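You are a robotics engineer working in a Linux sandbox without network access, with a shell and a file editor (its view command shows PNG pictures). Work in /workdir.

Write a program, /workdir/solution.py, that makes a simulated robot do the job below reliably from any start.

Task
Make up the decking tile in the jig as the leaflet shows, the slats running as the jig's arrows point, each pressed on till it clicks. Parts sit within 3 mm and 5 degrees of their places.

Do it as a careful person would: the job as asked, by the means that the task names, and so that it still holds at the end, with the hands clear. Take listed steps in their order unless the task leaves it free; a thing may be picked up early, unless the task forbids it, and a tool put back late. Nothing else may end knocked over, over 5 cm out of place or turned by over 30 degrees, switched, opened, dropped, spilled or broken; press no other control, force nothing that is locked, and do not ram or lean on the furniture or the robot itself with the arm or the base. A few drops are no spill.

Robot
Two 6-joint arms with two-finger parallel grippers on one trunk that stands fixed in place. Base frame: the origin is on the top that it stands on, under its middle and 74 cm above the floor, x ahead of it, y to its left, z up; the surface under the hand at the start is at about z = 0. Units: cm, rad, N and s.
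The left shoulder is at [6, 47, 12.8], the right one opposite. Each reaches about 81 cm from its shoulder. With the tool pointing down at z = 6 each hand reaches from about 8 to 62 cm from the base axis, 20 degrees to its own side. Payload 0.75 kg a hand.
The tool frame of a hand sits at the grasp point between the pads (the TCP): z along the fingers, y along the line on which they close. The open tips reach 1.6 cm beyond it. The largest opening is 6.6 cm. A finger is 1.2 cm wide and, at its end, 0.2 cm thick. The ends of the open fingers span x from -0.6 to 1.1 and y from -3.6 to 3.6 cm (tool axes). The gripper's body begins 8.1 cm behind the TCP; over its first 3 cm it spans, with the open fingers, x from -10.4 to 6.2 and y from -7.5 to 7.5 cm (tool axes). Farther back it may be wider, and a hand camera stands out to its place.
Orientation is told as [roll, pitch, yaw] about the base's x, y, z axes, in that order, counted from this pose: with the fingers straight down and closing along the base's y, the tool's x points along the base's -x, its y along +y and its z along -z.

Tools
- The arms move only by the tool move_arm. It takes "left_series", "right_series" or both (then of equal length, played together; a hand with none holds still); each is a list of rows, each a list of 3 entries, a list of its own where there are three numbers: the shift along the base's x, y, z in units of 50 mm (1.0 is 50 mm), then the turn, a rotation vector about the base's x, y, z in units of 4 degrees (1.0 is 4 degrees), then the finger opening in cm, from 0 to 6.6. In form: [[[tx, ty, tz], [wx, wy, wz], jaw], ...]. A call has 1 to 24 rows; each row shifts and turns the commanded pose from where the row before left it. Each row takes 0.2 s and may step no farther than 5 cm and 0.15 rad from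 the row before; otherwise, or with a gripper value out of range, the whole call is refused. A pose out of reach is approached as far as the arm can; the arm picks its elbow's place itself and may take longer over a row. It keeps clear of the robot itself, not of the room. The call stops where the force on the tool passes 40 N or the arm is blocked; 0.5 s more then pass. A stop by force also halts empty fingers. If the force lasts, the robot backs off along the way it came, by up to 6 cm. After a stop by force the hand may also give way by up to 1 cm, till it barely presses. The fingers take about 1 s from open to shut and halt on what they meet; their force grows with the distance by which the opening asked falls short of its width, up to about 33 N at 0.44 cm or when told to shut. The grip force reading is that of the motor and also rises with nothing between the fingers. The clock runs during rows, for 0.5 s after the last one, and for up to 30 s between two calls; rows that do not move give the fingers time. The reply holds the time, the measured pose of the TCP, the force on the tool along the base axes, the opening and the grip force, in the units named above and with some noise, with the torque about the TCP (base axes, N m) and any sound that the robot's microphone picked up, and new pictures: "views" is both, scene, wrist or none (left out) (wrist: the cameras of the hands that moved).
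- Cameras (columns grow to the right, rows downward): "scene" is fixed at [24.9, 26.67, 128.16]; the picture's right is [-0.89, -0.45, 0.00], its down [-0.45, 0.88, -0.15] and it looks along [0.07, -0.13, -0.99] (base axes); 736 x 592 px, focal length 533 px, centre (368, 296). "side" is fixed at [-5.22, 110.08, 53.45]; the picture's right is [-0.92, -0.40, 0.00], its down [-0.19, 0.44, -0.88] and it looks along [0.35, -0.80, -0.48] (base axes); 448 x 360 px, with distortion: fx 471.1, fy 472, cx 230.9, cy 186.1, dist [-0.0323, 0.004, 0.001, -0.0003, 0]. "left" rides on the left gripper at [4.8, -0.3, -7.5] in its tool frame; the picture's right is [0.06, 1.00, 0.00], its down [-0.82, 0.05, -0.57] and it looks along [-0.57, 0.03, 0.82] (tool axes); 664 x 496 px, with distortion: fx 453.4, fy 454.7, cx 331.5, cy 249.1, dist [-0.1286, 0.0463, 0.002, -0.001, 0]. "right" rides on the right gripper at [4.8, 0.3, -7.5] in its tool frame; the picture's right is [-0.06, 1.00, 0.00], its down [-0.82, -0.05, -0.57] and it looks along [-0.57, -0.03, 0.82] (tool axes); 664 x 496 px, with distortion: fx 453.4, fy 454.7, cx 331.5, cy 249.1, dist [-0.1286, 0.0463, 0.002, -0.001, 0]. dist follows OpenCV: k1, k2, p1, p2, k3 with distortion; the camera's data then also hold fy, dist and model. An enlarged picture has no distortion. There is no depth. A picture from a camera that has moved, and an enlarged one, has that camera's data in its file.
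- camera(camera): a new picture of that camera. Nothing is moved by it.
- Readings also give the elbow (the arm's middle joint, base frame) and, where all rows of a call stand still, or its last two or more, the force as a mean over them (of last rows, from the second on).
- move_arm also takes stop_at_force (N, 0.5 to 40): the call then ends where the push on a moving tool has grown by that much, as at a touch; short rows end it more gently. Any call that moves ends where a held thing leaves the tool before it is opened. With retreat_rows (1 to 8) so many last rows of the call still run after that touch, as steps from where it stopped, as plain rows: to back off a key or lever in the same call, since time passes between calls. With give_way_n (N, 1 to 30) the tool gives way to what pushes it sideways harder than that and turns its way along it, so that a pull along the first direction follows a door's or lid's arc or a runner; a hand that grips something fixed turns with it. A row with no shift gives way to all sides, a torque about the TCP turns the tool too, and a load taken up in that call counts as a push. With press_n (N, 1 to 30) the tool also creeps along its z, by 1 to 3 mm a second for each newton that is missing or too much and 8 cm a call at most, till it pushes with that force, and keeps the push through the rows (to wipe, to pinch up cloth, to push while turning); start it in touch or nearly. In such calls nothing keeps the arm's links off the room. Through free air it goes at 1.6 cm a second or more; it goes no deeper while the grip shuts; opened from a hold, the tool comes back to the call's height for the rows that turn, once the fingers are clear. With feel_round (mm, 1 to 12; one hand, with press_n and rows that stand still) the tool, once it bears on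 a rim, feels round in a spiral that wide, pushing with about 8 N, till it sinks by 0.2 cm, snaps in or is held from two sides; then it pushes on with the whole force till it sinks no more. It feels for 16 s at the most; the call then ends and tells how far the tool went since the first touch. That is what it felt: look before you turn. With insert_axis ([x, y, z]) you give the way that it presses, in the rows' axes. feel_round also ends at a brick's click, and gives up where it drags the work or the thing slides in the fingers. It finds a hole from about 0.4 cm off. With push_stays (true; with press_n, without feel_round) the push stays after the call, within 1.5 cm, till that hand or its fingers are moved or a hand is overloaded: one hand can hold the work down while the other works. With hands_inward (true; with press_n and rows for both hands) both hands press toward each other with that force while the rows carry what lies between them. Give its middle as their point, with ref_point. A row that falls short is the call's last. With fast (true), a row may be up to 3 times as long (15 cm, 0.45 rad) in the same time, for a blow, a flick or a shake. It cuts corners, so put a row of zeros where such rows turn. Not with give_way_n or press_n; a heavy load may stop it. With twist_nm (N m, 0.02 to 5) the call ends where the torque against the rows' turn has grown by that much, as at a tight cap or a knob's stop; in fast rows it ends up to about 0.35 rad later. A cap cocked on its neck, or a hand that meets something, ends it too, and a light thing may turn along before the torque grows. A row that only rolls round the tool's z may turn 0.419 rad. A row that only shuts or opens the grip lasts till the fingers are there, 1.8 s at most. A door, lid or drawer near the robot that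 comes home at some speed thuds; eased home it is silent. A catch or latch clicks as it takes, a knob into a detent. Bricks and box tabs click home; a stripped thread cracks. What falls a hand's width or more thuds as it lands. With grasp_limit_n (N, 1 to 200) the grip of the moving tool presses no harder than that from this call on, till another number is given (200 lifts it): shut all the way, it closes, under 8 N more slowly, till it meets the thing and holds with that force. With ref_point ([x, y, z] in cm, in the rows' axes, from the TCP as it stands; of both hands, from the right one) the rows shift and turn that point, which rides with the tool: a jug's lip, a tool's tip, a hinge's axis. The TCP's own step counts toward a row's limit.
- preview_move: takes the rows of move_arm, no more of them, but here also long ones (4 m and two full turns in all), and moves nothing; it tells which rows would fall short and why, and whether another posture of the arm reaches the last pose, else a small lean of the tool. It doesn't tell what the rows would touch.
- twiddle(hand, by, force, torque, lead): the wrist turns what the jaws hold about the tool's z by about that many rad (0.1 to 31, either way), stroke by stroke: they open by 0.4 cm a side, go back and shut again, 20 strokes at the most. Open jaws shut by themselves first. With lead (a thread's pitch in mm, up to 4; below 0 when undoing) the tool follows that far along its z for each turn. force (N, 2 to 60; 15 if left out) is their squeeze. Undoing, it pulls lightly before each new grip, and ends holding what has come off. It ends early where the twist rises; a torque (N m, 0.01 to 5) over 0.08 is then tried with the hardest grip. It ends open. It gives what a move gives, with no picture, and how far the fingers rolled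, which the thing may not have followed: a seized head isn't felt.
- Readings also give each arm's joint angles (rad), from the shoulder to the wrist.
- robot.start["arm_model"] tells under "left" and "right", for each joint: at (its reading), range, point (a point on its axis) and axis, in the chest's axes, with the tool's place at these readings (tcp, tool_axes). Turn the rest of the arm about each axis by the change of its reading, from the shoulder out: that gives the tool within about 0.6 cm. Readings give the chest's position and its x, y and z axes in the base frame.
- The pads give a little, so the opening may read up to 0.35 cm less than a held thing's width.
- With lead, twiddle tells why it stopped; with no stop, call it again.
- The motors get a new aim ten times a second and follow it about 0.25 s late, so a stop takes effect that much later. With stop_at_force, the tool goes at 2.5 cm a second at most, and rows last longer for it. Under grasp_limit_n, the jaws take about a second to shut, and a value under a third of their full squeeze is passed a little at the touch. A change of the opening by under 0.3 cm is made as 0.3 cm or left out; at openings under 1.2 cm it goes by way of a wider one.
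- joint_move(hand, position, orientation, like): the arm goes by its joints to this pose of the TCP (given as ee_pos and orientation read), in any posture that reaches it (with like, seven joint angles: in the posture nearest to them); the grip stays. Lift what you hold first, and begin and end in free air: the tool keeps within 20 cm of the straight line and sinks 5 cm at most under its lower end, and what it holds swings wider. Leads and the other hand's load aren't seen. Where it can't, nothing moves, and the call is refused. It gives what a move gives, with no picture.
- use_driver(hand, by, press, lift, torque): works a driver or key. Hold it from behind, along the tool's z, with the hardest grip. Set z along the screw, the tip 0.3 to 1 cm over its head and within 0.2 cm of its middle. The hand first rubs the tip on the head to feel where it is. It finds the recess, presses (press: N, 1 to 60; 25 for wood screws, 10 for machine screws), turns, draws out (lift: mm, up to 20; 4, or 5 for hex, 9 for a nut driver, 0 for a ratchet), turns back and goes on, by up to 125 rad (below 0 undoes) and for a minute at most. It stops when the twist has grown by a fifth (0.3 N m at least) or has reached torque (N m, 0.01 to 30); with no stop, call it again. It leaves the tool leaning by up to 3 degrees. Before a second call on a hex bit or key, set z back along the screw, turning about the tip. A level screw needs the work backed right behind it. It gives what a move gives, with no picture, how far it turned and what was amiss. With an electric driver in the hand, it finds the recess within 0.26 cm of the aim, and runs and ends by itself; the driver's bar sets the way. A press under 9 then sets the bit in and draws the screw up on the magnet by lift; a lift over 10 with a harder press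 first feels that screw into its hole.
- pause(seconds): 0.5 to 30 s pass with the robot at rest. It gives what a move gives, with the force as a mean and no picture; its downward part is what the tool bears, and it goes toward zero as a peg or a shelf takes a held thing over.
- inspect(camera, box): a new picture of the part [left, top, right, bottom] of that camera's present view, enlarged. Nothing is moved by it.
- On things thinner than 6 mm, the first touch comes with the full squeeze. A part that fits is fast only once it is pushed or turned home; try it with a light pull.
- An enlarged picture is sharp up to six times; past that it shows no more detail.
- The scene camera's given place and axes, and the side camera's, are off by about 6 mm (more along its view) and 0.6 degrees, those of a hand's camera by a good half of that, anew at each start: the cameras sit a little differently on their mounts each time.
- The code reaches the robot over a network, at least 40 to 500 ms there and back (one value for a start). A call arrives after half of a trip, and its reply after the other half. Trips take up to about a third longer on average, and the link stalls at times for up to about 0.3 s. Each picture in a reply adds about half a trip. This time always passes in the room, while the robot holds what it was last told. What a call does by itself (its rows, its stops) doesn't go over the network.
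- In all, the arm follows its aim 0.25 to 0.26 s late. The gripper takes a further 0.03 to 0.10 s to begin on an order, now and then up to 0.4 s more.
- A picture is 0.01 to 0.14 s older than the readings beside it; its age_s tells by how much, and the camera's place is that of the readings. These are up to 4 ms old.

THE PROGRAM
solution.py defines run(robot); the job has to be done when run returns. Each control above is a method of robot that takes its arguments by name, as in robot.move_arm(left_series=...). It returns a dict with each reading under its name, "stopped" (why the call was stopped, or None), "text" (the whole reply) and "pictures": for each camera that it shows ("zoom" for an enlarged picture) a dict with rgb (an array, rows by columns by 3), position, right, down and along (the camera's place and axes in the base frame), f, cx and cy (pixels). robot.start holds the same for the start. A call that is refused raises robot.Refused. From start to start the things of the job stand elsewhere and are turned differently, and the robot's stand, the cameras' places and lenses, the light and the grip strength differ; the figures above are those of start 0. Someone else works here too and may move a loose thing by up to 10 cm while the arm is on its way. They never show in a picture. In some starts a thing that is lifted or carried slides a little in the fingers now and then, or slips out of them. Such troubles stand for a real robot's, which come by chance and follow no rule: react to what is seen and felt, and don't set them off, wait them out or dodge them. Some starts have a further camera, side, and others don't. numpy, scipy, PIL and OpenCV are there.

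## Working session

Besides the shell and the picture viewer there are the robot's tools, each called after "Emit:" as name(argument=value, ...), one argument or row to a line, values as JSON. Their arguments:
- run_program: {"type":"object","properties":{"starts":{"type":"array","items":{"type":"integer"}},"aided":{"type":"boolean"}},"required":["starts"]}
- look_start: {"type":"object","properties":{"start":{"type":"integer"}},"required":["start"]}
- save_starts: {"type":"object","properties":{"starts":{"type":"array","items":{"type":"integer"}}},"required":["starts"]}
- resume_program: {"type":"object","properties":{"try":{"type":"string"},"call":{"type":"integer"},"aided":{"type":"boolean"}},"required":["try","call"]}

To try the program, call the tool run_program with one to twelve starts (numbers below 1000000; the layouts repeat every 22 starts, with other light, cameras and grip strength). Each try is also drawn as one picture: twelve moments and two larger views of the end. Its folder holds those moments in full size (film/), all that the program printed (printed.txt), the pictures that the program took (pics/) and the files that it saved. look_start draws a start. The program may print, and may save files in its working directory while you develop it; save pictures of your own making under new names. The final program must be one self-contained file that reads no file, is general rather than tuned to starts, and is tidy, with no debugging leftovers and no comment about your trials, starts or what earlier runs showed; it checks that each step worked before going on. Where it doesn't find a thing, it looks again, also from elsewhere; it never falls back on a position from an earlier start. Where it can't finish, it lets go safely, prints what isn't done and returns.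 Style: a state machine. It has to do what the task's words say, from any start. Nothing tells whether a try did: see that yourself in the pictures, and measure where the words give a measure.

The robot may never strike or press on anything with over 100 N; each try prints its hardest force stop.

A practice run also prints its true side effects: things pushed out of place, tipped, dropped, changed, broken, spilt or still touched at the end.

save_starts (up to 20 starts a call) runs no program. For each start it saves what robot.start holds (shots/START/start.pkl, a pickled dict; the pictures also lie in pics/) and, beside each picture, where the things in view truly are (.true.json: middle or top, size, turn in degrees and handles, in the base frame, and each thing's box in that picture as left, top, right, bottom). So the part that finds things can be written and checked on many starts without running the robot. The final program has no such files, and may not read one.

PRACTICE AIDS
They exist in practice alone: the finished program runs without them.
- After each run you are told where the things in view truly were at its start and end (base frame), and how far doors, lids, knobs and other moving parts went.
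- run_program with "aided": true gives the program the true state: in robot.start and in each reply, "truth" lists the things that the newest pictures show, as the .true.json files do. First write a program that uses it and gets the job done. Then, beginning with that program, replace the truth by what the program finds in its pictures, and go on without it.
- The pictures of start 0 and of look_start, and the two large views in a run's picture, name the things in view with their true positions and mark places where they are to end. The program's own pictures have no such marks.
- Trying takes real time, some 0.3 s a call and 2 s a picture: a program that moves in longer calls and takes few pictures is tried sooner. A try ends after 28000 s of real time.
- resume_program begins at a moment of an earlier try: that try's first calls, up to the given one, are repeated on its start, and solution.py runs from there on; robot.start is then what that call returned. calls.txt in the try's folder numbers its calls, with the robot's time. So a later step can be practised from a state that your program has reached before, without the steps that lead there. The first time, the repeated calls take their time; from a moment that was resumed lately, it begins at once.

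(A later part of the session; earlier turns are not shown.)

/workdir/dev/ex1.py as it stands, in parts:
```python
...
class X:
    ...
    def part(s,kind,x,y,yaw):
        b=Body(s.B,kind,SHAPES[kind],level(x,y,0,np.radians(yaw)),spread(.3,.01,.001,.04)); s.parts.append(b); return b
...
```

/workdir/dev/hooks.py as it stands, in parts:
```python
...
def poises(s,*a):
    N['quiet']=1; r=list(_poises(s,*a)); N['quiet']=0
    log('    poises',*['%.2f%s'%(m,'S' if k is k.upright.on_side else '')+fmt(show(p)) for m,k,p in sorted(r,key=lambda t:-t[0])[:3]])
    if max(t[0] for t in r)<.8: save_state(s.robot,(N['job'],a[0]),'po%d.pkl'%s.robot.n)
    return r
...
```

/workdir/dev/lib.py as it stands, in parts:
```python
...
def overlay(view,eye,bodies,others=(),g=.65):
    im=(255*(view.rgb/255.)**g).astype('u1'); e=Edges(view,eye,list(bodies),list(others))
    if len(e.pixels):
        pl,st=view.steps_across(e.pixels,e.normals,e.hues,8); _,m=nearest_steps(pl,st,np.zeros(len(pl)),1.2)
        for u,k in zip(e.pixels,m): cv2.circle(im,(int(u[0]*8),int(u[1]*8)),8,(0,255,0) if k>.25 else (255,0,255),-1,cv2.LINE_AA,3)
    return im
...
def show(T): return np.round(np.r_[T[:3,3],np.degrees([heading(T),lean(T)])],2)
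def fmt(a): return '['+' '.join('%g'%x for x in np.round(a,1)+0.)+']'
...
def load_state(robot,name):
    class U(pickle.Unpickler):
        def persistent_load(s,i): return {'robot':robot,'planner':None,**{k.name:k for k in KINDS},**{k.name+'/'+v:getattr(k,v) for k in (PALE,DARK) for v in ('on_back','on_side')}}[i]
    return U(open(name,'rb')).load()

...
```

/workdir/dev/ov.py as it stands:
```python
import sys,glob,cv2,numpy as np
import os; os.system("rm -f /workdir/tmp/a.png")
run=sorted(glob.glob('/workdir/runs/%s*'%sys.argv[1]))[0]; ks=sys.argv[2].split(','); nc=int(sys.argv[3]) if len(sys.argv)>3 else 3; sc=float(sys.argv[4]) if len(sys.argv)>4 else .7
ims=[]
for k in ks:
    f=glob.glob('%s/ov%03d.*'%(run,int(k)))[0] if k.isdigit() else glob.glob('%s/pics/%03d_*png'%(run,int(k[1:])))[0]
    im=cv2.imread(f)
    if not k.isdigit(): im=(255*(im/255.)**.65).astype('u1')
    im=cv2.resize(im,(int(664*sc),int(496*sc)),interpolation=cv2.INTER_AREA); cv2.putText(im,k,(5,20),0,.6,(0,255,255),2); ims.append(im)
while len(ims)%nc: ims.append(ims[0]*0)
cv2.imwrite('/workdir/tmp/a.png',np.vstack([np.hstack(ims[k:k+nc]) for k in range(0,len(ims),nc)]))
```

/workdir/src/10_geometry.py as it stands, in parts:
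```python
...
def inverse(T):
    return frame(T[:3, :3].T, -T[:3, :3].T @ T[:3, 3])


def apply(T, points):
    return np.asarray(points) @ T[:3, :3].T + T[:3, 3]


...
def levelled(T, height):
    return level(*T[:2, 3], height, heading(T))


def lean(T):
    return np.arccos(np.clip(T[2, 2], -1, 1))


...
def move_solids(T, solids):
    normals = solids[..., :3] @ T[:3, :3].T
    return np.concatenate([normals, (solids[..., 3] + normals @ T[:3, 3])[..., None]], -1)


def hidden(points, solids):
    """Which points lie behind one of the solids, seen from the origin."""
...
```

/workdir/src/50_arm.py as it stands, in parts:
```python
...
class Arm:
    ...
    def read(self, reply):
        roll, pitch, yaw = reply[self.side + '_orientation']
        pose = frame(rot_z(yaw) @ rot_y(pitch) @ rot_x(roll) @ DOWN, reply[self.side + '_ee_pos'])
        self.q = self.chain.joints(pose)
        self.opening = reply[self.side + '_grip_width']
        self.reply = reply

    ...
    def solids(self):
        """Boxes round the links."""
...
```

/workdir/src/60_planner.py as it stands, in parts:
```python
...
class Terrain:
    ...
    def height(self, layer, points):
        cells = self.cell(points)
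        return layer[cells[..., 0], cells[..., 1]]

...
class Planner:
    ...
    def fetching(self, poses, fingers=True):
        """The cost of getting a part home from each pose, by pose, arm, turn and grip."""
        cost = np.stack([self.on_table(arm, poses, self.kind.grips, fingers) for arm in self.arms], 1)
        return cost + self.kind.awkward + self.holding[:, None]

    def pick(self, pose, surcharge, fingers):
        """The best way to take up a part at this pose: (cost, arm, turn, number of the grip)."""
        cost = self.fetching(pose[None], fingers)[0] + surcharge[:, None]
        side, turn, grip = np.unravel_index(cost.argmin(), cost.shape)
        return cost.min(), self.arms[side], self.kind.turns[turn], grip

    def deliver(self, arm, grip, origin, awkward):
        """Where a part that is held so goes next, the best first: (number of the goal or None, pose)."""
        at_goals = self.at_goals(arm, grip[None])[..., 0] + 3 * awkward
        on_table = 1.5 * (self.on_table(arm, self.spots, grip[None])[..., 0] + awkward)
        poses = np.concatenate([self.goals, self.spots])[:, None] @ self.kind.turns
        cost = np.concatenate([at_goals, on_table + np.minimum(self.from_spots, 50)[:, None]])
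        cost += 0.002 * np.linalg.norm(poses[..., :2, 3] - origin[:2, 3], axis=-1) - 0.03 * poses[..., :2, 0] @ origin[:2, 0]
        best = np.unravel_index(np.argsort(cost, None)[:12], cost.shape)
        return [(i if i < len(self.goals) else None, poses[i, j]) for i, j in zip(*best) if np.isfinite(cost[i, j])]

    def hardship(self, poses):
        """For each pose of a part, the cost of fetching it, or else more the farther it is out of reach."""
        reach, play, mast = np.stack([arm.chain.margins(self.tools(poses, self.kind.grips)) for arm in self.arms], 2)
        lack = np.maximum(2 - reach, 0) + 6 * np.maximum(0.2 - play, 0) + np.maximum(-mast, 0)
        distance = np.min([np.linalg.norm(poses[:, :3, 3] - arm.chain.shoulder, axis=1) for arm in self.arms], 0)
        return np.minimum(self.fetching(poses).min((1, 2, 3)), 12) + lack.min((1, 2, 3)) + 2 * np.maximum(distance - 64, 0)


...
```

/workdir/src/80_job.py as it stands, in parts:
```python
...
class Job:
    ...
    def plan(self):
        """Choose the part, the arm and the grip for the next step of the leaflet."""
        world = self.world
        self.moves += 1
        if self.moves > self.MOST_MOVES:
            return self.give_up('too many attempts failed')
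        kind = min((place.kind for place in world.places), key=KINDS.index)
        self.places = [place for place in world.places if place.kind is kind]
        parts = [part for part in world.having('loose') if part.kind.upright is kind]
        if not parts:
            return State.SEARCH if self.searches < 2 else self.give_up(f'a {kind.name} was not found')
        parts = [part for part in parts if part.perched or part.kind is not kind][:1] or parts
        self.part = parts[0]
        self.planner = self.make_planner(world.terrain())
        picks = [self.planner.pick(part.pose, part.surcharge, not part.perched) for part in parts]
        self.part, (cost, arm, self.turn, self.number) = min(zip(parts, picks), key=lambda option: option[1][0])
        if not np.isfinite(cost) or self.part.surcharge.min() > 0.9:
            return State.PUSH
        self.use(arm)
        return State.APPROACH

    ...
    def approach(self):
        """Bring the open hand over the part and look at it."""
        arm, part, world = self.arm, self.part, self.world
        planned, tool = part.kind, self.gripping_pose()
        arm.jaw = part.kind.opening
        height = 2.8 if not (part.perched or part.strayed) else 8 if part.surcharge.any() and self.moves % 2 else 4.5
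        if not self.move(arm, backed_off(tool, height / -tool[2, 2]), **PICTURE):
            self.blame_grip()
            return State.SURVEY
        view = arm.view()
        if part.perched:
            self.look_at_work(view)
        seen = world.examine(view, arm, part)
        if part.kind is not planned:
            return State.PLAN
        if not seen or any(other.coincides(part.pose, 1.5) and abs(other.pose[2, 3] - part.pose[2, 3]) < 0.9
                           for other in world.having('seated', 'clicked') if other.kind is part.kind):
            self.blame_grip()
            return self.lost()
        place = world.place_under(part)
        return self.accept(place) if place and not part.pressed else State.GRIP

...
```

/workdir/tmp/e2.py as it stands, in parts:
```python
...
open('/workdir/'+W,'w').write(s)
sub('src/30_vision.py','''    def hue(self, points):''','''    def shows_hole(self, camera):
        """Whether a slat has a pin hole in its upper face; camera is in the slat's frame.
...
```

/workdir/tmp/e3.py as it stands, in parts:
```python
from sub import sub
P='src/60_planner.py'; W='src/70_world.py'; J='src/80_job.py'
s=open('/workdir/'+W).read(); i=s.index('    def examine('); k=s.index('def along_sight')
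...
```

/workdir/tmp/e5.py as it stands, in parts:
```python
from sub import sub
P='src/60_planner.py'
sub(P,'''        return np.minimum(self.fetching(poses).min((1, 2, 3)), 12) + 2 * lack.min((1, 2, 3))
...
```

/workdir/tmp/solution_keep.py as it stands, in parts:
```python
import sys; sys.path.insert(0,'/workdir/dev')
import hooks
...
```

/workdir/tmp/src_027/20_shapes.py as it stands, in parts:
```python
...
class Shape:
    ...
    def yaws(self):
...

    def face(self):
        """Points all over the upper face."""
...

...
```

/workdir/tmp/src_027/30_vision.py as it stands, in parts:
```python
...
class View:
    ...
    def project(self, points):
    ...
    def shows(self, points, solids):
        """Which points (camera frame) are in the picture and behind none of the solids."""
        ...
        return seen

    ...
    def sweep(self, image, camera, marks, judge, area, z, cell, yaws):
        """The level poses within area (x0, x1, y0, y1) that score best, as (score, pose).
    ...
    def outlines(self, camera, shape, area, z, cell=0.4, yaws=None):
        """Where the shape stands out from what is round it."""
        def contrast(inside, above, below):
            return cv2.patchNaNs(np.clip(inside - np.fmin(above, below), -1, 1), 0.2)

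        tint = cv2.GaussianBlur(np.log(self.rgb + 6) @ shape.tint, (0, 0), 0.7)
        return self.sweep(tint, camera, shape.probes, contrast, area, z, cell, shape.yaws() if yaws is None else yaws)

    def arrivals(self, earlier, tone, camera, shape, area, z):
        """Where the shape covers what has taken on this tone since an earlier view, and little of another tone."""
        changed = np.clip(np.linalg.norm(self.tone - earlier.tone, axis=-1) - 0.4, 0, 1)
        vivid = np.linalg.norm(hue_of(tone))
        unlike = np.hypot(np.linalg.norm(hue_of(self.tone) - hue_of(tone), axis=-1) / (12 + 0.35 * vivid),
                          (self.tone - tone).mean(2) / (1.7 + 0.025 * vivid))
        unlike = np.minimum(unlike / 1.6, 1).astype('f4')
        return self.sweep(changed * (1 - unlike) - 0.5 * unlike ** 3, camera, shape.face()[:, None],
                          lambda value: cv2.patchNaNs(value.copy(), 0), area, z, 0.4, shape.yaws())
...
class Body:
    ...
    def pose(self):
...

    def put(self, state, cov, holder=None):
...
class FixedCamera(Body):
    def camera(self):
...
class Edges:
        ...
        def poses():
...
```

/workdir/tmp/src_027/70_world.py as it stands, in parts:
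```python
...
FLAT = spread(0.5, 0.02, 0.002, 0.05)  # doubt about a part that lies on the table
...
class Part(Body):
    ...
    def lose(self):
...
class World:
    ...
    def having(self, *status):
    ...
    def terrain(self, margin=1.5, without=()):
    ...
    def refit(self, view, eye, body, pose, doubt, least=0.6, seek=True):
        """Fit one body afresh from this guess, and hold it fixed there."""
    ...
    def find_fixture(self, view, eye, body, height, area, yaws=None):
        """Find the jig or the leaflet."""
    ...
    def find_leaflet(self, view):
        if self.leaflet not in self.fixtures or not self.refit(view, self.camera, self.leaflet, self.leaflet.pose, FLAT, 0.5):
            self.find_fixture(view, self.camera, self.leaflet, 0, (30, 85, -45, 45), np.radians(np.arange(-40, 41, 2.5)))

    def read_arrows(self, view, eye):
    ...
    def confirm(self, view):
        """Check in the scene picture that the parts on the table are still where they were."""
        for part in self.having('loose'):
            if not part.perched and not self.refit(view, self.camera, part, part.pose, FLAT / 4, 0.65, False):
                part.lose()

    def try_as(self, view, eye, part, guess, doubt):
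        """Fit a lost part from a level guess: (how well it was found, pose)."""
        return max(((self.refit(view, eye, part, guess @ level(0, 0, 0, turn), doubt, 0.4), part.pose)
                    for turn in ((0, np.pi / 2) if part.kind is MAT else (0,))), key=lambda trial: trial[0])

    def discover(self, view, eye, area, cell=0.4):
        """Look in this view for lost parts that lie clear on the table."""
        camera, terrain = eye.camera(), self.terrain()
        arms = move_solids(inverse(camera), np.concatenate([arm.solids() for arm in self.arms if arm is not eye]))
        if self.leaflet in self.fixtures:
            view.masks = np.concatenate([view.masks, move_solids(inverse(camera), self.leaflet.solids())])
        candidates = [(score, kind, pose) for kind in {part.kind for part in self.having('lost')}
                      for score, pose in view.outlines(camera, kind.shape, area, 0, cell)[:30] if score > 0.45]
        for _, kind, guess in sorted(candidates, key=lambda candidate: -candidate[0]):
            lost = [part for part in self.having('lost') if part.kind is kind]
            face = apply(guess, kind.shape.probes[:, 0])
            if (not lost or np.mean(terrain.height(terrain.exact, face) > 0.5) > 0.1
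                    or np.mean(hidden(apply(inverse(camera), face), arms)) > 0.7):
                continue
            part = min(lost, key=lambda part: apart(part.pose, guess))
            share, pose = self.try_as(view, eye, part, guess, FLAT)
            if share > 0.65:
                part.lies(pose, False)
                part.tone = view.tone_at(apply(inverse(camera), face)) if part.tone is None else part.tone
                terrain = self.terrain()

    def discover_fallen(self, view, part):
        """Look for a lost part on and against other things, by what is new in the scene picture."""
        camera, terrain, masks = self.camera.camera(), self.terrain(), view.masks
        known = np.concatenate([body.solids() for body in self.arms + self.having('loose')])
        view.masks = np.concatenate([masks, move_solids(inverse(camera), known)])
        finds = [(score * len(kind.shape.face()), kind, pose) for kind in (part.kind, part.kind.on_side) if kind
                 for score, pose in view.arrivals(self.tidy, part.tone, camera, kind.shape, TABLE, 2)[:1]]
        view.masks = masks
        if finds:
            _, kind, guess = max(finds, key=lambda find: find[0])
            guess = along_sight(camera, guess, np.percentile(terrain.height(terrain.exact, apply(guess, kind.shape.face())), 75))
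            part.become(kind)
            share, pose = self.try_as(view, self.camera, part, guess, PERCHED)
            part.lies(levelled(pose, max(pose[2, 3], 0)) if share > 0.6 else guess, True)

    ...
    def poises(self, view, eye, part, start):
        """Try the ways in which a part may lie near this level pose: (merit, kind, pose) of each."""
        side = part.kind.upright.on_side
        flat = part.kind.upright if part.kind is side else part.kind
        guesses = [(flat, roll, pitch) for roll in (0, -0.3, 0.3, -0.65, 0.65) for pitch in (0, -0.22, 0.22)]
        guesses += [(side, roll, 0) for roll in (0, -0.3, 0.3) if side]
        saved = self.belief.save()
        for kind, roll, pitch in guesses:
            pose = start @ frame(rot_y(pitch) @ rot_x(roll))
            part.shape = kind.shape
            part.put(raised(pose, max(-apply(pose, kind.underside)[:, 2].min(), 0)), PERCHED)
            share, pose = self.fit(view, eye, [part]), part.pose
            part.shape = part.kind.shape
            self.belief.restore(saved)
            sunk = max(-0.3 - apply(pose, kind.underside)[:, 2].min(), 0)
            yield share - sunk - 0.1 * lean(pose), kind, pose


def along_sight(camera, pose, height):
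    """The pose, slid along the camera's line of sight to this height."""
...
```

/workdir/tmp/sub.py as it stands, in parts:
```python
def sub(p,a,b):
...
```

```bash
cd /workdir; grep -n "dark16" runs/032_start58/log.txt | head -40 | cut -c1-130; grep -n "^SEARCH" -A22 runs/032_start58/log.txt | head -60 | cut -c1-130; ls runs/032_start58/pics | sed -n 15,50p | tr '\n' ' '
```

```text
67:    ov31 #61 scene dark16 tight 0.64 [0.6 0 0 0 0 -0.1]
68:    ov32 #61 scene dark16  0.64 [-5.3 3.8 0 0 0 1.7]
69:    ov33 #61 scene dark16  0.39 [-5 9.4 0 0 0 -4.6]
70:    ov34 #61 scene dark16  0.28 [-3.6 8.8 0 0 0 0]
71:    ov35 #61 scene dark16  0.53 [-1 9 0 0 0 0]
72:    ov36 #61 scene dark16  0.19 [-0.6 2.2 0 0 0 -1.8]
73:    ov37 #61 scene dark16  0.40 [2.3 -4 0 0 0 -3.7]
74:  LOST ['dark16']
77:    ov38 #62  dark16  0.14 [2.2 -6.8 0.4 -0.1 0 -5.6]
78:    ov39 #62  dark16  0.38 [2.5 -6.6 0.2 0 0 -4.9]
79:    ov40 #62  dark16  0.62 [0.4 5.1 -0.2 0 0 4.3]
80:    ov41 #62  dark16  0.33 [-2.3 -5.4 -0.1 0 0 1.8]
81:    ov42 #62  dark16  0.23 [-0.6 -13.6 0.1 -0.1 0 -1.2]
82:    ov43 #62  dark16  0.26 [0.4 -9.3 0.1 -0.1 -0.1 -5]
83:    ov44 #62  dark16  0.52 [0 0.1 -1.1 -0.1 0.4 -0.3]
84:    ov45 #62  dark16  0.32 [-6.5 0.6 0 0 0 -4.7]
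85:    ov46 #62  dark16  0.43 [8.2 4 -0.1 0 0 -0.6]
86:    ov47 #62  dark16  0.40 [-5.6 1.7 0 0 0 -5.4]
87:    ov48 #63  dark16  0.42 [1.8 -4.5 0.6 -0.1 -0.1 -1]
88:    ov49 #63  dark16  0.14 [1.1 -3.4 0.3 0 0 -1.2]
89:    ov50 #64  dark16  1.00 [1.7 2.6 0.2 0 0.1 2.9]
105:    ov53 #82 scene dark16 tight 0.62 [-3 4.7 0 0 0 -1.1]
106:    ov54 #82 scene dark16  0.59 [-5.5 3.9 0 0 0 1.9]
107:    ov55 #82 scene dark16  0.35 [-5.7 9.4 0 0 0 -4.7]
108:    ov56 #82 scene dark16  0.27 [-4.4 8.8 0 0 0 -0.1]
109:    ov57 #82 scene dark16  0.55 [-1.2 9 0 0 0 0.1]
110:    ov58 #82 scene dark16  0.41 [4.2 -0.1 0 0 0 0.4]
115:    ov63 #82 scene dark16  0.44 [1.6 -0.4 1.2 -5.7 -6.4 -2.3]
367:  == dark16 [32 -1.2 3.1 0 0] right pitch 0 off [0 0 0.8] PERCHED
370:    ov147 #267  dark16  0.40 [2.1 -5.5 5.6 0.7 0.2 0.5]
404:    ov158 #291 scene dark16 tight 0.58 [0.4 0.3 0 0 0 1]
405:    ov159 #291 scene dark16  0.57 [-0.4 2.8 0 0 0 2.1]
406:    ov160 #291 scene dark16  0.41 [-3.1 8.9 0 0 0 -0.3]
407:    ov161 #291 scene dark16  0.61 [-0.3 9 0 0 0 -4]
408:    ov162 #291 scene dark16  0.28 [-0.7 8.7 0 0 0 -0.7]
409:    ov163 #291 scene dark16  0.20 [2.8 -1.2 0 0 0 -1]
410:  LOST ['dark16']
413:    ov164 #292  dark16  0.63 [1.7 -11.7 0 0 0 4.4]
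414:    ov165 #292  dark16  0.52 [5.2 0.1 0.3 0 -0.1 0.1]
415:    ov166 #293  dark16  0.45 [2.4 -4.2 0.7 -0.1 -0.1 -1]
76:SEARCH #61 t=323 call=307 sim=188
77-    ov38 #62  dark16  0.14 [2.2 -6.8 0.4 -0.1 0 -5.6]
78-    ov39 #62  dark16  0.38 [2.5 -6.6 0.2 0 0 -4.9]
79-    ov40 #62  dark16  0.62 [0.4 5.1 -0.2 0 0 4.3]
80-    ov41 #62  dark16  0.33 [-2.3 -5.4 -0.1 0 0 1.8]
81-    ov42 #62  dark16  0.23 [-0.6 -13.6 0.1 -0.1 0 -1.2]
82-    ov43 #62  dark16  0.26 [0.4 -9.3 0.1 -0.1 -0.1 -5]
83-    ov44 #62  dark16  0.52 [0 0.1 -1.1 -0.1 0.4 -0.3]
84-    ov45 #62  dark16  0.32 [-6.5 0.6 0 0 0 -4.7]
85-    ov46 #62  dark16  0.43 [8.2 4 -0.1 0 0 -0.6]
86-    ov47 #62  dark16  0.40 [-5.6 1.7 0 0 0 -5.4]
87-    ov48 #63  dark16  0.42 [1.8 -4.5 0.6 -0.1 -0.1 -1]
88-    ov49 #63  dark16  0.14 [1.1 -3.4 0.3 0 0 -1.2]
89-    ov50 #64  dark16  1.00 [1.7 2.6 0.2 0 0.1 2.9]
90-PLAN #65 t=352 call=334 sim=210
91-  == mat2 [38 27.1 0 70.5 0] left pitch 10 off [0 0 0.4] 
92-APPROACH #65 t=352 call=334 sim=210
93-    ov51 #67  mat2  0.90 [-2 2.3 0.1 0.1 -0.2 -0.1]
94-GRIP #67 t=365 call=346 sim=219
95-    settle 0.7 in 2 [-0.2 0.7 0.5 -0.3 -0.1 0.1]
96-    grip 0 -> 1.3
97-    ov52 #72  mat2  0.81 [-0.1 0 0.2 0 0.1 0.5]
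98-    in hand [0.1 -0.3 0.6 -0.1 -0.2 0.5]
--
412:SEARCH #291 t=1272 call=1202 sim=747
413-    ov164 #292  dark16  0.63 [1.7 -11.7 0 0 0 4.4]
414-    ov165 #292  dark16  0.52 [5.2 0.1 0.3 0 -0.1 0.1]
415-    ov166 #293  dark16  0.45 [2.4 -4.2 0.7 -0.1 -0.1 -1]
416-    ov167 #293  dark16  0.09 [1.3 -3.9 0.3 0 0 -1.1]
417-    ov168 #293  dark16  0.19 [-2.5 2.3 -0.1 0 0 -0.6]
418-    ov169 #294  dark16  1.00 [1.9 2.1 0.3 0 0 2.9]
419-PLAN #295 t=1308 call=1237 sim=766
420-  == dark11 [39.5 -59.7 0 65.1 0] right pitch 0 off [0 0 0.8] 
421-APPROACH #295 t=1312 call=1237 sim=766
422-    ov170 #297  dark11  0.90 [4.2 4.9 1.2 0 -0.1 -0.3]
423-GRIP #297 t=1329 call=1254 sim=777
424-    settle 0.4 in 2 [1.1 0.4 0.2 0.4 -0.1 0.3]
425-    grip 0 -> 3.52
426-    ov171 #302  dark11  0.99 [-1.4 0 1 0 0 0.3]
427-    in hand [-0.5 0 0.6 0 0.1 0.3]
428-CARRY #303 t=1342 call=1268 sim=784
429-  >> DROP dark11 [48.1 -16 5.7 90.6 0.2]
430-    release at [0.8 -80.2 27.5 0.3 0 0.5]  F [-11.0, -8.7, -2.5] held 3.52 mat [0.5 -0.9 0.1]
431-    grip 6.6 -> 6.6
432-  !! CARRY -> SURVEY
433-SURVEY #307 t=1367 call=1292 sim=793
434-    ov172 #310 scene dark16 tight 0.59 [-3.8 4.7 0 0 0 -1.2]
--
641:SEARCH #436 t=1983 call=1838 sim=1146
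642-    ov246 #437  dark16  0.53 [-2.5 -2.3 0.1 0 0 2.6]
643-    ov247 #437  dark16  0.37 [-1.8 8.4 0.1 0 0 -2.1]
644-    ov248 #437  dark16  0.27 [0.2 10 -0.1 0 0 -0.9]
645-    ov249 #437  dark16  0.62 [3.2 -0.5 0.1 0 0 0]
646-    ov250 #437  dark16  0.30 [-3.5 3.2 0 0 0 2.5]
647-    ov251 #437  dark16  0.12 [0.2 -5.6 0.1 0 0 -2.3]
648-    ov252 #437  dark16  0.37 [0.4 3.2 -0.1 0 0 -0.4]
649-    ov253 #437  dark16  0.15 [-0.1 -10.5 0.3 -0.1 0 -0.3]
650-    ov254 #438  dark16  1.00 [3.6 0.6 0.3 0 0 2.9]
651-PLAN #439 t=2003 call=1857 sim=1160
652-  == dark9 [12.9 -13.8 0 140.7 0] right pitch 10 off [0 0 0.8] 
012_left.json 012_left.png 014_left.json 014_left.png 015_left.json 015_left.png 021_right.json 021_right.png 026_right.json 026_right.png 029_right.json 029_right.png 032_right.json 032_right.png 035_right.json 035_right.png 040_scene.json 040_scene.png 041_scene.json 041_scene.png 044_left.json 044_left.png 049_left.json 049_left.png 053_left.json 053_left.png 062_scene.json 062_scene.png 064_right.json 064_right.png 071_right.json 071_right.png 073_right.json 073_right.png 076_right.json 076_right.png 
```

```bash
cd /workdir; python dev/ov.py 032_start58 31,32,40,50,63,158 3 .7
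```

```text
(no output)
```

View /workdir/tmp/a.png

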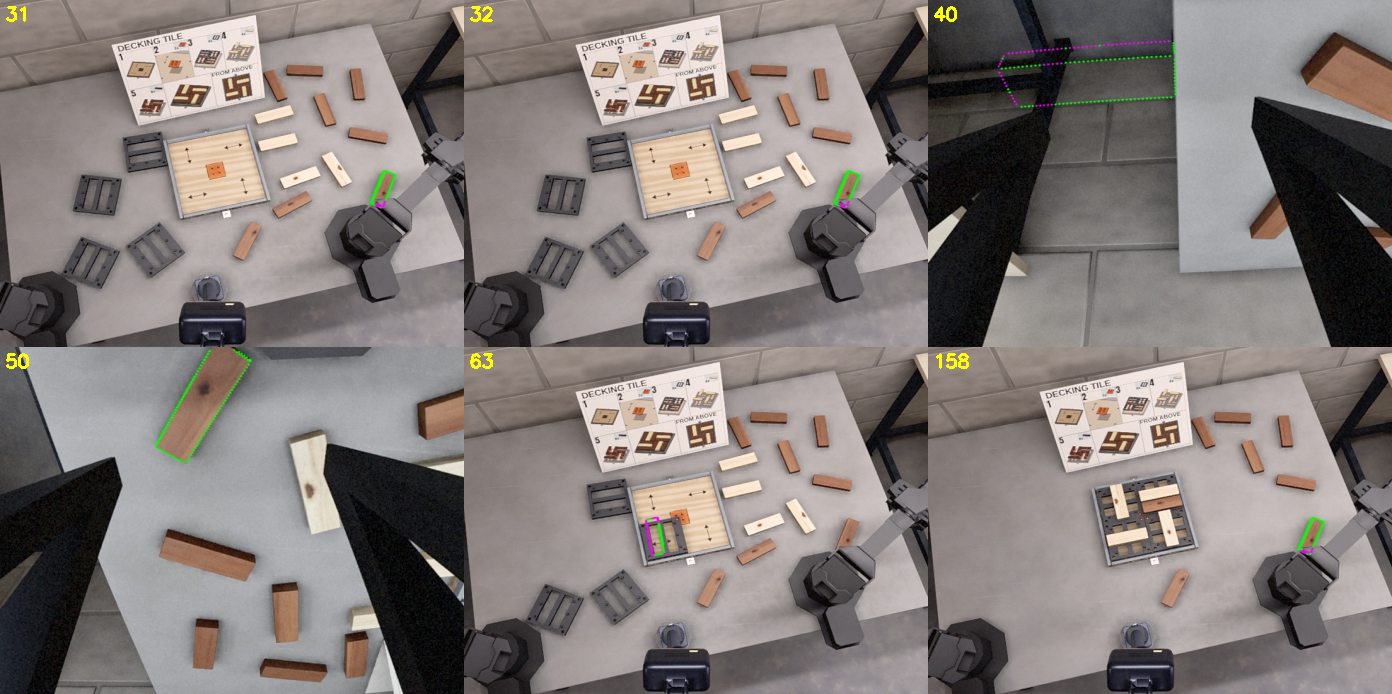

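```bash
cd /workdir; cp -r src tmp/src_032; cd tmp; cat > e1.py <<'E'
from sub import sub
sub('src/30_vision.py','''        tint = cv2.GaussianBlur(np.log(self.rgb + 6) @ shape.tint, (0, 0), 0.7)
        return self.sweep(tint, camera, shape.probes, contrast, area, z, cell, shape.yaws() if yaws is None else yaws)
''','''        tint = cv2.GaussianBlur(np.log(self.rgb + 6) @ shape.tint, (0, 0), 0.7)
        return self.sweep(tint, camera, shape.probes, contrast, area, z, cell, shape.yaws() if yaws is None else yaws)

    def contrast(self, shape, T):
        """How much the shape stands out at T (camera frame): from 1 down to -1, where it is rather a gap."""
        probes = apply(T, shape.probes[:, :2])
        seen = self.shows(probes.reshape(-1, 3), self.masks).reshape(-1, 2).all(1)
        columns, rows = np.moveaxis(self.project(probes[seen]).astype(int), -1, 0)
        inside, outside = (2 * np.log(self.tone[rows, columns]) @ shape.tint).T
        return np.clip(inside - outside, -1, 1).sum() / max(seen.sum(), 1)
''')
E
python e1.py; cat > po2.py <<'E'
import sys,glob; sys.path.insert(0,'/workdir/dev')
import lib
from lib import *
ims=[]
for f in sorted(glob.glob('/workdir/runs/032_*/po*.pkl')):
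    job,view=load_state(None,f); w=job.world; part=job.part; eye=job.arm
    start=levelled(part.pose,part.pose[2,3])
    r=sorted(w.poises(view,eye,part,start),key=lambda t:-t[0])
    m,k,p=r[0]
    if m<.3: print(f[-25:],'none'); continue
    c=view.contrast(k.shape,inverse(eye.camera())@p)
    print(f[-25:],k.name,'%.2f %.2f'%(m,c),fmt(show(p)))
    part.shape=k.shape; part.put(p,FIXED)
    im=cv2.resize(overlay(view,eye,[part],[])[...,::-1].copy(),(332,248),interpolation=cv2.INTER_AREA); cv2.putText(im,'%s %.2f %.2f'%(f[-12:-4],m,c),(3,15),0,.5,(0,255,255),1); ims.append(im)
while len(ims)%5: ims.append(ims[0]*0)
cv2.imwrite('/workdir/tmp/a.png',np.vstack([np.hstack(ims[k:k+5]) for k in range(0,len(ims),5)]))
E
python po2.py
```

```text
uns/032_start44/po480.pkl none
uns/032_start45/po599.pkl none
uns/032_start45/po604.pkl dark slat 0.54 0.68 [13.4 -2.8 -0.4 66.8 0.6]
uns/032_start45/po635.pkl dark slat 0.80 0.12 [4.6 -25.7 -0.1 53.6 0.9]
runs/032_start45/po81.pkl none
runs/032_start50/po48.pkl joiner 0.71 1.00 [41.4 26.1 1.4 33.1 24.6]
uns/032_start52/po166.pkl mat 0.76 -0.56 [30.4 15.3 3.5 156.6 4.9]
uns/032_start52/po212.pkl pale slat 0.68 0.06 [37.5 -5 3.6 -0.6 1.3]
uns/032_start52/po214.pkl pale slat 0.73 0.12 [37.1 -5.1 3.4 -0.4 4.8]
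uns/032_start52/po224.pkl pale slat 0.76 -0.25 [37.9 -5.3 4.2 -0.6 5.6]
uns/032_start52/po233.pkl pale slat 0.62 -0.29 [38.8 -4.7 3 -1.1 11]
uns/032_start52/po235.pkl pale slat 0.76 -0.07 [39 -5 3.9 -0.9 5.2]
uns/032_start52/po236.pkl pale slat 0.64 -0.16 [40.6 -5.2 5 -0.9 7.3]
uns/032_start52/po245.pkl pale slat 0.61 -0.15 [42.1 -6.3 5 -0.7 11.2]
uns/032_start52/po247.pkl pale slat 0.67 -0.30 [41.1 -5.9 4.4 -1.3 5.8]
uns/032_start52/po248.pkl pale slat 0.68 -0.43 [40.7 -5.1 2.6 -1.5 5]
uns/032_start52/po249.pkl none
uns/032_start55/po139.pkl mat 0.80 -0.31 [35 3.5 3.7 161.4 0.4]
runs/032_start55/po52.pkl none
uns/032_start58/po267.pkl none
uns/032_start58/po377.pkl none
uns/032_start58/po432.pkl dark slat 0.77 1.00 [48.2 -14.6 4.7 90.7 8.8]
uns/032_start60/po140.pkl mat 0.79 -0.08 [43.2 -6.3 3.1 89.7 2]
runs/032_start60/po63.pkl mat 0.70 0.27 [47.4 38.3 -0.1 135.3 0.4]
```

View /workdir/tmp/a.png

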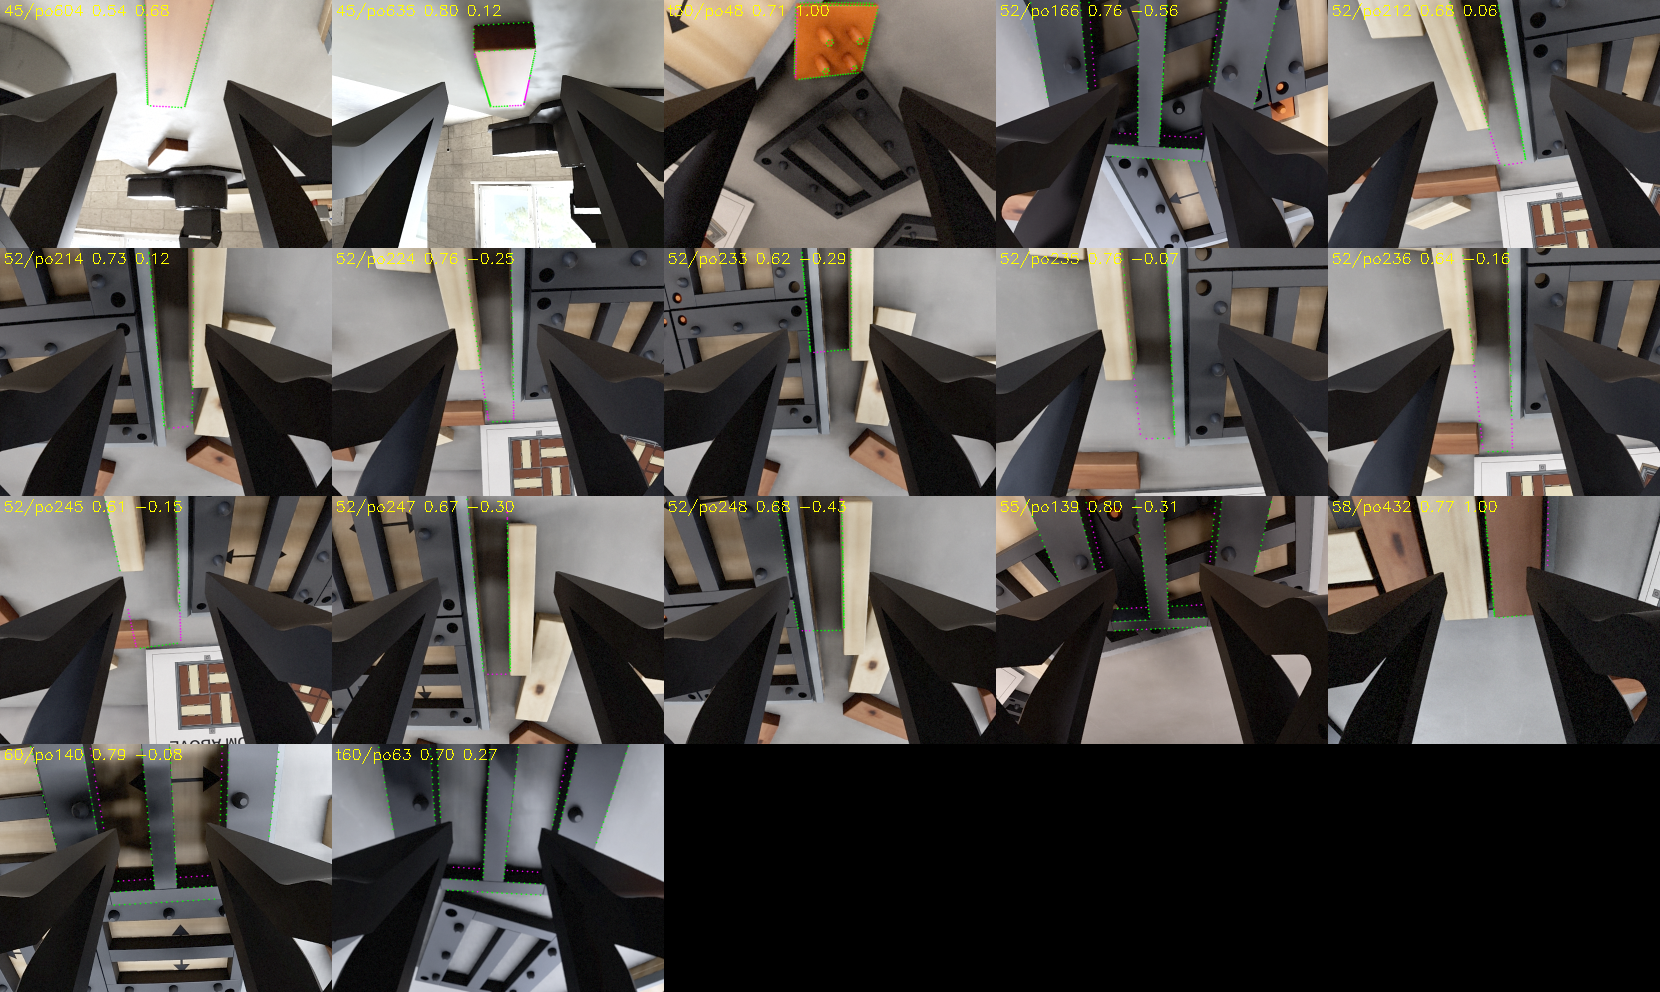

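```bash
cd /workdir/tmp; cat > e2.py <<'E'
from sub import sub
sub('src/70_world.py','''            yield share - sunk - 0.1 * lean(pose), kind, pose
''','''            faint = 1 - view.contrast(kind.shape, inverse(eye.camera()) @ pose) if side else 0
            yield share - sunk - 0.1 * lean(pose) - 0.25 * faint, kind, pose
''')
sub('src/70_world.py','''        for part in self.having('loose'):
            if not part.perched and not self.refit(view, self.camera, part, part.pose, FLAT / 4, 0.65, False):
                part.lose()
''','''        for part in self.having('loose'):
            if not (part.perched or self.refit(view, self.camera, part, part.pose, FLAT / 4, 0.65, False)
                    or self.veiled(self.camera, apply(part.pose, part.shape.probes[:, 0])) > 0.1):
                part.lose()

    def veiled(self, eye, points):
        """The share of the points that the arms may hide from this eye."""
        to_camera = inverse(eye.camera())
        arms = np.concatenate([arm.solids() for arm in self.arms if arm is not eye])
        return np.mean(hidden(apply(to_camera, points), move_solids(to_camera, arms)))
''')
sub('src/70_world.py','''        arms = move_solids(inverse(camera), np.concatenate([arm.solids() for arm in self.arms if arm is not eye]))
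''','')
sub('src/70_world.py','''            if (not lost or np.mean(terrain.height(terrain.exact, face) > 0.5) > 0.1
                    or np.mean(hidden(apply(inverse(camera), face), arms)) > 0.7):
''','''            if not lost or np.mean(terrain.height(terrain.exact, face) > 0.5) > 0.1 or self.veiled(eye, face) > 0.7:
''')
sub('src/80_job.py','''        self.part, (cost, arm, self.turn, self.number) = min(zip(parts, picks), key=lambda option: option[1][0])
''','''        choice = np.argmin([pick[0] - 3 * part.strayed for part, pick in zip(parts, picks)])  # a stray may stick up
        self.part, (cost, arm, self.turn, self.number) = parts[choice], picks[choice]
''')
sub('src/80_job.py','''else 8 if part.surcharge.any() and self.moves % 2 else 4.5''','''else 8 if part.surcharge.any() and self.moves % 2 else 5''')
E
python e2.py; python po2.py; cd ..; grep -n "def hidden" -A16 src/10_geometry.py
```

```text
uns/032_start44/po480.pkl none
uns/032_start45/po599.pkl none
uns/032_start45/po604.pkl dark slat 0.46 0.68 [13.4 -2.8 -0.4 66.8 0.6]
uns/032_start45/po635.pkl dark slat 0.58 0.12 [4.6 -25.7 -0.1 53.6 0.9]
runs/032_start45/po81.pkl none
runs/032_start50/po48.pkl joiner 0.71 1.00 [41.4 26.1 1.4 33.1 24.6]
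uns/032_start52/po166.pkl mat 0.76 -0.56 [30.4 15.3 3.5 156.6 4.9]
uns/032_start52/po212.pkl pale slat 0.44 0.06 [37.5 -5 3.6 -0.6 1.3]
uns/032_start52/po214.pkl pale slat 0.51 0.12 [37.1 -5.1 3.4 -0.4 4.8]
uns/032_start52/po224.pkl pale slat 0.45 -0.25 [37.9 -5.3 4.2 -0.6 5.6]
uns/032_start52/po233.pkl none
uns/032_start52/po235.pkl pale slat 0.49 -0.07 [39 -5 3.9 -0.9 5.2]
uns/032_start52/po236.pkl pale slat 0.35 -0.16 [40.6 -5.2 5 -0.9 7.3]
uns/032_start52/po245.pkl pale slat 0.32 -0.15 [42.1 -6.3 5 -0.7 11.2]
uns/032_start52/po247.pkl pale slat 0.34 -0.30 [41.1 -5.9 4.4 -1.3 5.8]
uns/032_start52/po248.pkl pale slat 0.32 -0.43 [40.7 -5.1 2.6 -1.5 5]
uns/032_start52/po249.pkl none
uns/032_start55/po139.pkl mat 0.80 -0.31 [35 3.5 3.7 161.4 0.4]
runs/032_start55/po52.pkl none
uns/032_start58/po267.pkl none
uns/032_start58/po377.pkl none
uns/032_start58/po432.pkl dark slat 0.77 1.00 [48.2 -14.6 4.7 90.7 8.8]
uns/032_start60/po140.pkl mat 0.79 -0.08 [43.2 -6.3 3.1 89.7 2]
runs/032_start60/po63.pkl mat 0.70 0.27 [47.4 38.3 -0.1 135.3 0.4]
129:def hidden(points, solids):
130-    """Which points lie behind one of the solids, seen from the origin."""
131-    if not len(solids) or not len(points):
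132-        return np.zeros(len(points), bool)
133-    rate = (points @ solids[..., :3].reshape(-1, 3).T).astype('f4').reshape(len(points), -1, 6)
134-    rate[np.abs(rate) < 1e-9] = 1e-9
135-    crossing = (solids[..., 3] - 0.004).astype('f4') / rate
136-    enter = np.where(rate < 0, crossing, 0).max(2)
137-    leave = np.where(rate > 0, crossing, 1).min(2)
138-    return (enter < leave).any(1)
139-
140-
141-def clearance(points, solids):
142-    """For each point, about how far it is outside the nearest solid."""
143-    outside = points @ solids[..., :3].reshape(-1, 3).T - solids[..., 3].ravel()
144-    return outside.reshape(len(points), -1, 6).max(2).min(1)
145-
```

```bash
cd /workdir; cat src/10_geometry.py; cat dev/build.py; python dev/build.py; awk 'length>120' solution.py | wc -l; awk 'length>120{print FILENAME":"FNR": "length}' src/*.py | tr '\n' ' '; python -m pyflakes solution.py 2>&1 | head; python -m pycodestyle --version
```

```text
import collections
import enum
import itertools

import cv2
import numpy as np

# ---------------------------------------------------------------- geometry (cm, rad)

DOWN = np.diag([-1.0, 1.0, -1.0])  # tool axes with the fingers straight down


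def rot_x(a):
    c, s = np.cos(a), np.sin(a)
    return np.array([[1, 0, 0], [0, c, -s], [0, s, c]])


def rot_y(a):
    c, s = np.cos(a), np.sin(a)
    return np.array([[c, 0, s], [0, 1, 0], [-s, 0, c]])


def rot_z(a):
    c, s = np.cos(a), np.sin(a)
    return np.array([[c, -s, 0], [s, c, 0], [0, 0, 1]])


def rotation(vector):
    return cv2.Rodrigues(np.array(vector, float))[0]


def rotation_vector(R):
    axis = np.array([R[2, 1] - R[1, 2], R[0, 2] - R[2, 0], R[1, 0] - R[0, 1]]) / 2
    sine, cosine = np.linalg.norm(axis), (np.trace(R) - 1) / 2
    if cosine < -0.9:
        return cv2.Rodrigues(np.ascontiguousarray(R))[0].ravel()
    return axis * np.arctan2(sine, cosine) / max(sine, 1e-12)


def frame(R=np.eye(3), origin=(0, 0, 0)):
    T = np.eye(4)
    T[:3, :3], T[:3, 3] = R, origin
    return T


def level(x, y, z, yaw=0.0):
    return frame(rot_z(yaw), (x, y, z))


def levels(x, y, yaw):
    """Many level poses at height 0."""
    c, s, zero = np.cos(yaw), np.sin(yaw), 0 * yaw
    rows = [c, -s, zero, x, s, c, zero, y, zero, zero, zero + 1, zero, zero, zero, zero, zero + 1]
    return np.stack(rows, -1).reshape(-1, 4, 4)


def inverse(T):
    return frame(T[:3, :3].T, -T[:3, :3].T @ T[:3, 3])


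def apply(T, points):
    return np.asarray(points) @ T[:3, :3].T + T[:3, 3]


def apply_each(poses, points):
    return points @ poses[..., :3, :3].swapaxes(-1, -2) + poses[..., None, :3, 3]


def nudge(T, step):
    """T shifted by step[:3] and turned by step[3:], in its own axes."""
    return T @ frame(rotation(step[3:]), step[:3])


def difference(A, B):
    """The step that nudges A onto B."""
    D = inverse(A) @ B
    return np.r_[D[:3, 3], rotation_vector(D[:3, :3])]


def shifted(T, by):
    return frame(origin=by) @ T


def raised(T, height):
    return shifted(T, (0, 0, height))


def heading(T):
    return np.arctan2(T[1, 0], T[0, 0])


def levelled(T, height):
    return level(*T[:2, 3], height, heading(T))


def lean(T):
    return np.arccos(np.clip(T[2, 2], -1, 1))


def apart(A, B):
    return np.linalg.norm(A[:2, 3] - B[:2, 3])


def wrap(angle, period=2 * np.pi):
    return (angle + period / 2) % period - period / 2


def penalty(margin, ample):
    """0 where the margin is ample, rising to 1 where there is none, and infinite beyond."""
    return np.where(margin < 0, np.inf, np.square(1 - np.minimum(margin / ample, 1)))


def spread(shift, height, tilt, turn):
    """Covariance of a pose that is uncertain by these amounts."""
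    return np.diag(np.square([shift, shift, height, tilt, tilt, turn]))


def box(x0, x1, y0, y1, z0, z1):
    """A convex solid as six rows (n, d), inside where n . p <= d."""
    return np.array([[1, 0, 0, x1], [-1, 0, 0, -x0], [0, 1, 0, y1],
                     [0, -1, 0, -y0], [0, 0, 1, z1], [0, 0, -1, -z0]], float)


def move_solids(T, solids):
    normals = solids[..., :3] @ T[:3, :3].T
    return np.concatenate([normals, (solids[..., 3] + normals @ T[:3, 3])[..., None]], -1)


def hidden(points, solids):
    """Which points lie behind one of the solids, seen from the origin."""
    if not len(solids) or not len(points):
        return np.zeros(len(points), bool)
    rate = (points @ solids[..., :3].reshape(-1, 3).T).astype('f4').reshape(len(points), -1, 6)
    rate[np.abs(rate) < 1e-9] = 1e-9
    crossing = (solids[..., 3] - 0.004).astype('f4') / rate
    enter = np.where(rate < 0, crossing, 0).max(2)
    leave = np.where(rate > 0, crossing, 1).min(2)
    return (enter < leave).any(1)


def clearance(points, solids):
    """For each point, about how far it is outside the nearest solid."""
    outside = points @ solids[..., :3].reshape(-1, 3).T - solids[..., 3].ravel()
    return outside.reshape(len(points), -1, 6).max(2).min(1)

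import glob
open('/workdir/solution.py','w').write('\n'.join(open(f).read().rstrip('\n')+'\n' for f in sorted(glob.glob('/workdir/src/*.py'))))
5
src/60_planner.py:185: 125 src/60_planner.py:194: 123 src/70_world.py:107: 126 src/70_world.py:108: 121 src/70_world.py:205: 129 
python3.13: No module named pyflakes
python3.13: No module named pycodestyle
```

```bash
cd /workdir/tmp; cat > e3.py <<'E'
from sub import sub
sub('src/10_geometry.py','''import collections
''','''"""Makes up a decking tile in its jig: the joiner, the four mats, the pale slats, then the dark ones.

The scene camera finds the parts. The hands' cameras measure them closely, by fitting models of their
edges, and from the same fits the arms learn where they truly are. A part that no one arm can take to
its place is passed on by way of the table, and one that is out of reach is pushed nearer first.
The state machine, Job, is at the end of the file.
"""

import collections
''')
sub('src/60_planner.py','''        cost += 0.002 * np.linalg.norm(poses[..., :2, 3] - origin[:2, 3], axis=-1) - 0.03 * poses[..., :2, 0] @ origin[:2, 0]
''','''        cost += 0.002 * np.linalg.norm(poses[..., :2, 3] - origin[:2, 3], axis=-1)
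        cost -= 0.03 * poses[..., :2, 0] @ origin[:2, 0]
''')
sub('src/60_planner.py','''        return np.minimum(self.fetching(poses).min((1, 2, 3)), 12) + lack.min((1, 2, 3)) + 2 * np.maximum(distance - 64, 0)
''','''        cost = np.minimum(self.fetching(poses).min((1, 2, 3)), 12)
        return cost + lack.min((1, 2, 3)) + 2 * np.maximum(distance - 64, 0)
''')
sub('src/70_world.py','''        if self.leaflet not in self.fixtures or not self.refit(view, self.camera, self.leaflet, self.leaflet.pose, FLAT, 0.5):
            self.find_fixture(view, self.camera, self.leaflet, 0, (30, 85, -45, 45), np.radians(np.arange(-40, 41, 2.5)))
''','''        leaflet = self.leaflet
        if leaflet not in self.fixtures or not self.refit(view, self.camera, leaflet, leaflet.pose, FLAT, 0.5):
            self.find_fixture(view, self.camera, leaflet, 0, (30, 85, -45, 45), np.radians(np.arange(-40, 41, 2.5)))
''')
sub('src/70_world.py','''            guess = along_sight(camera, guess, np.percentile(terrain.height(terrain.exact, apply(guess, kind.shape.face())), 75))
''','''            beneath = terrain.height(terrain.exact, apply(guess, kind.shape.face()))
            guess = along_sight(camera, guess, np.percentile(beneath, 75))
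''')
sub('src/80_job.py','''        height = 2.8 if not (part.perched or part.strayed) else 8 if part.surcharge.any() and self.moves % 2 else 5
''','''        height = 2.8
        if part.perched or part.strayed:  # it may stick up; after a failure, look from another height too
            height = 8 if part.surcharge.any() and self.moves % 2 else 5
''')
E
python e3.py; cd ..; python dev/build.py; awk 'length>120' solution.py | wc -l; python - <<'E'
import ast,re
src=open('/workdir/solution.py').read(); t=ast.parse(src)
names=[n.name for n in ast.walk(t) if isinstance(n,(ast.FunctionDef,ast.ClassDef))]
for n in ast.walk(t):
    if isinstance(n,ast.Assign):
        for x in ast.walk(n):
            if isinstance(x,ast.Name) and isinstance(x.ctx,ast.Store): names.append(x.id)
            if isinstance(x,ast.Attribute) and isinstance(x.ctx,ast.Store): names.append(x.attr)
print([n for n in set(names) if len(re.findall(r'\b%s\b'%n,src))<2])
for f in ast.walk(t):
    if isinstance(f,ast.FunctionDef):
        st={x.id for x in ast.walk(f) if isinstance(x,ast.Name) and isinstance(x.ctx,ast.Store)}|{a.arg for a in f.args.args}
        ld={x.id for x in ast.walk(f) if isinstance(x,ast.Name) and isinstance(x.ctx,ast.Load)}
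        if st-ld-{'_','self'}: print(f.name,st-ld)
E
dev/dev.sh "stop=lambda j,s: j.moves>=50, odd=24, drop=.25, roll=.5"; cat solution.py
```

```text
0
['check', 'approach', 'press', 'carry', 'firm_up', 'find_jig', 'set_down', 'put_back', 'finish', 'survey', 'plan', 'calibrate']
sweep {'score'}
import sys; sys.path.insert(0,'/workdir/dev')
import hooks
def run(robot): hooks.run(robot, stop=lambda j,s: j.moves>=50, odd=24, drop=.25, roll=.5)
```

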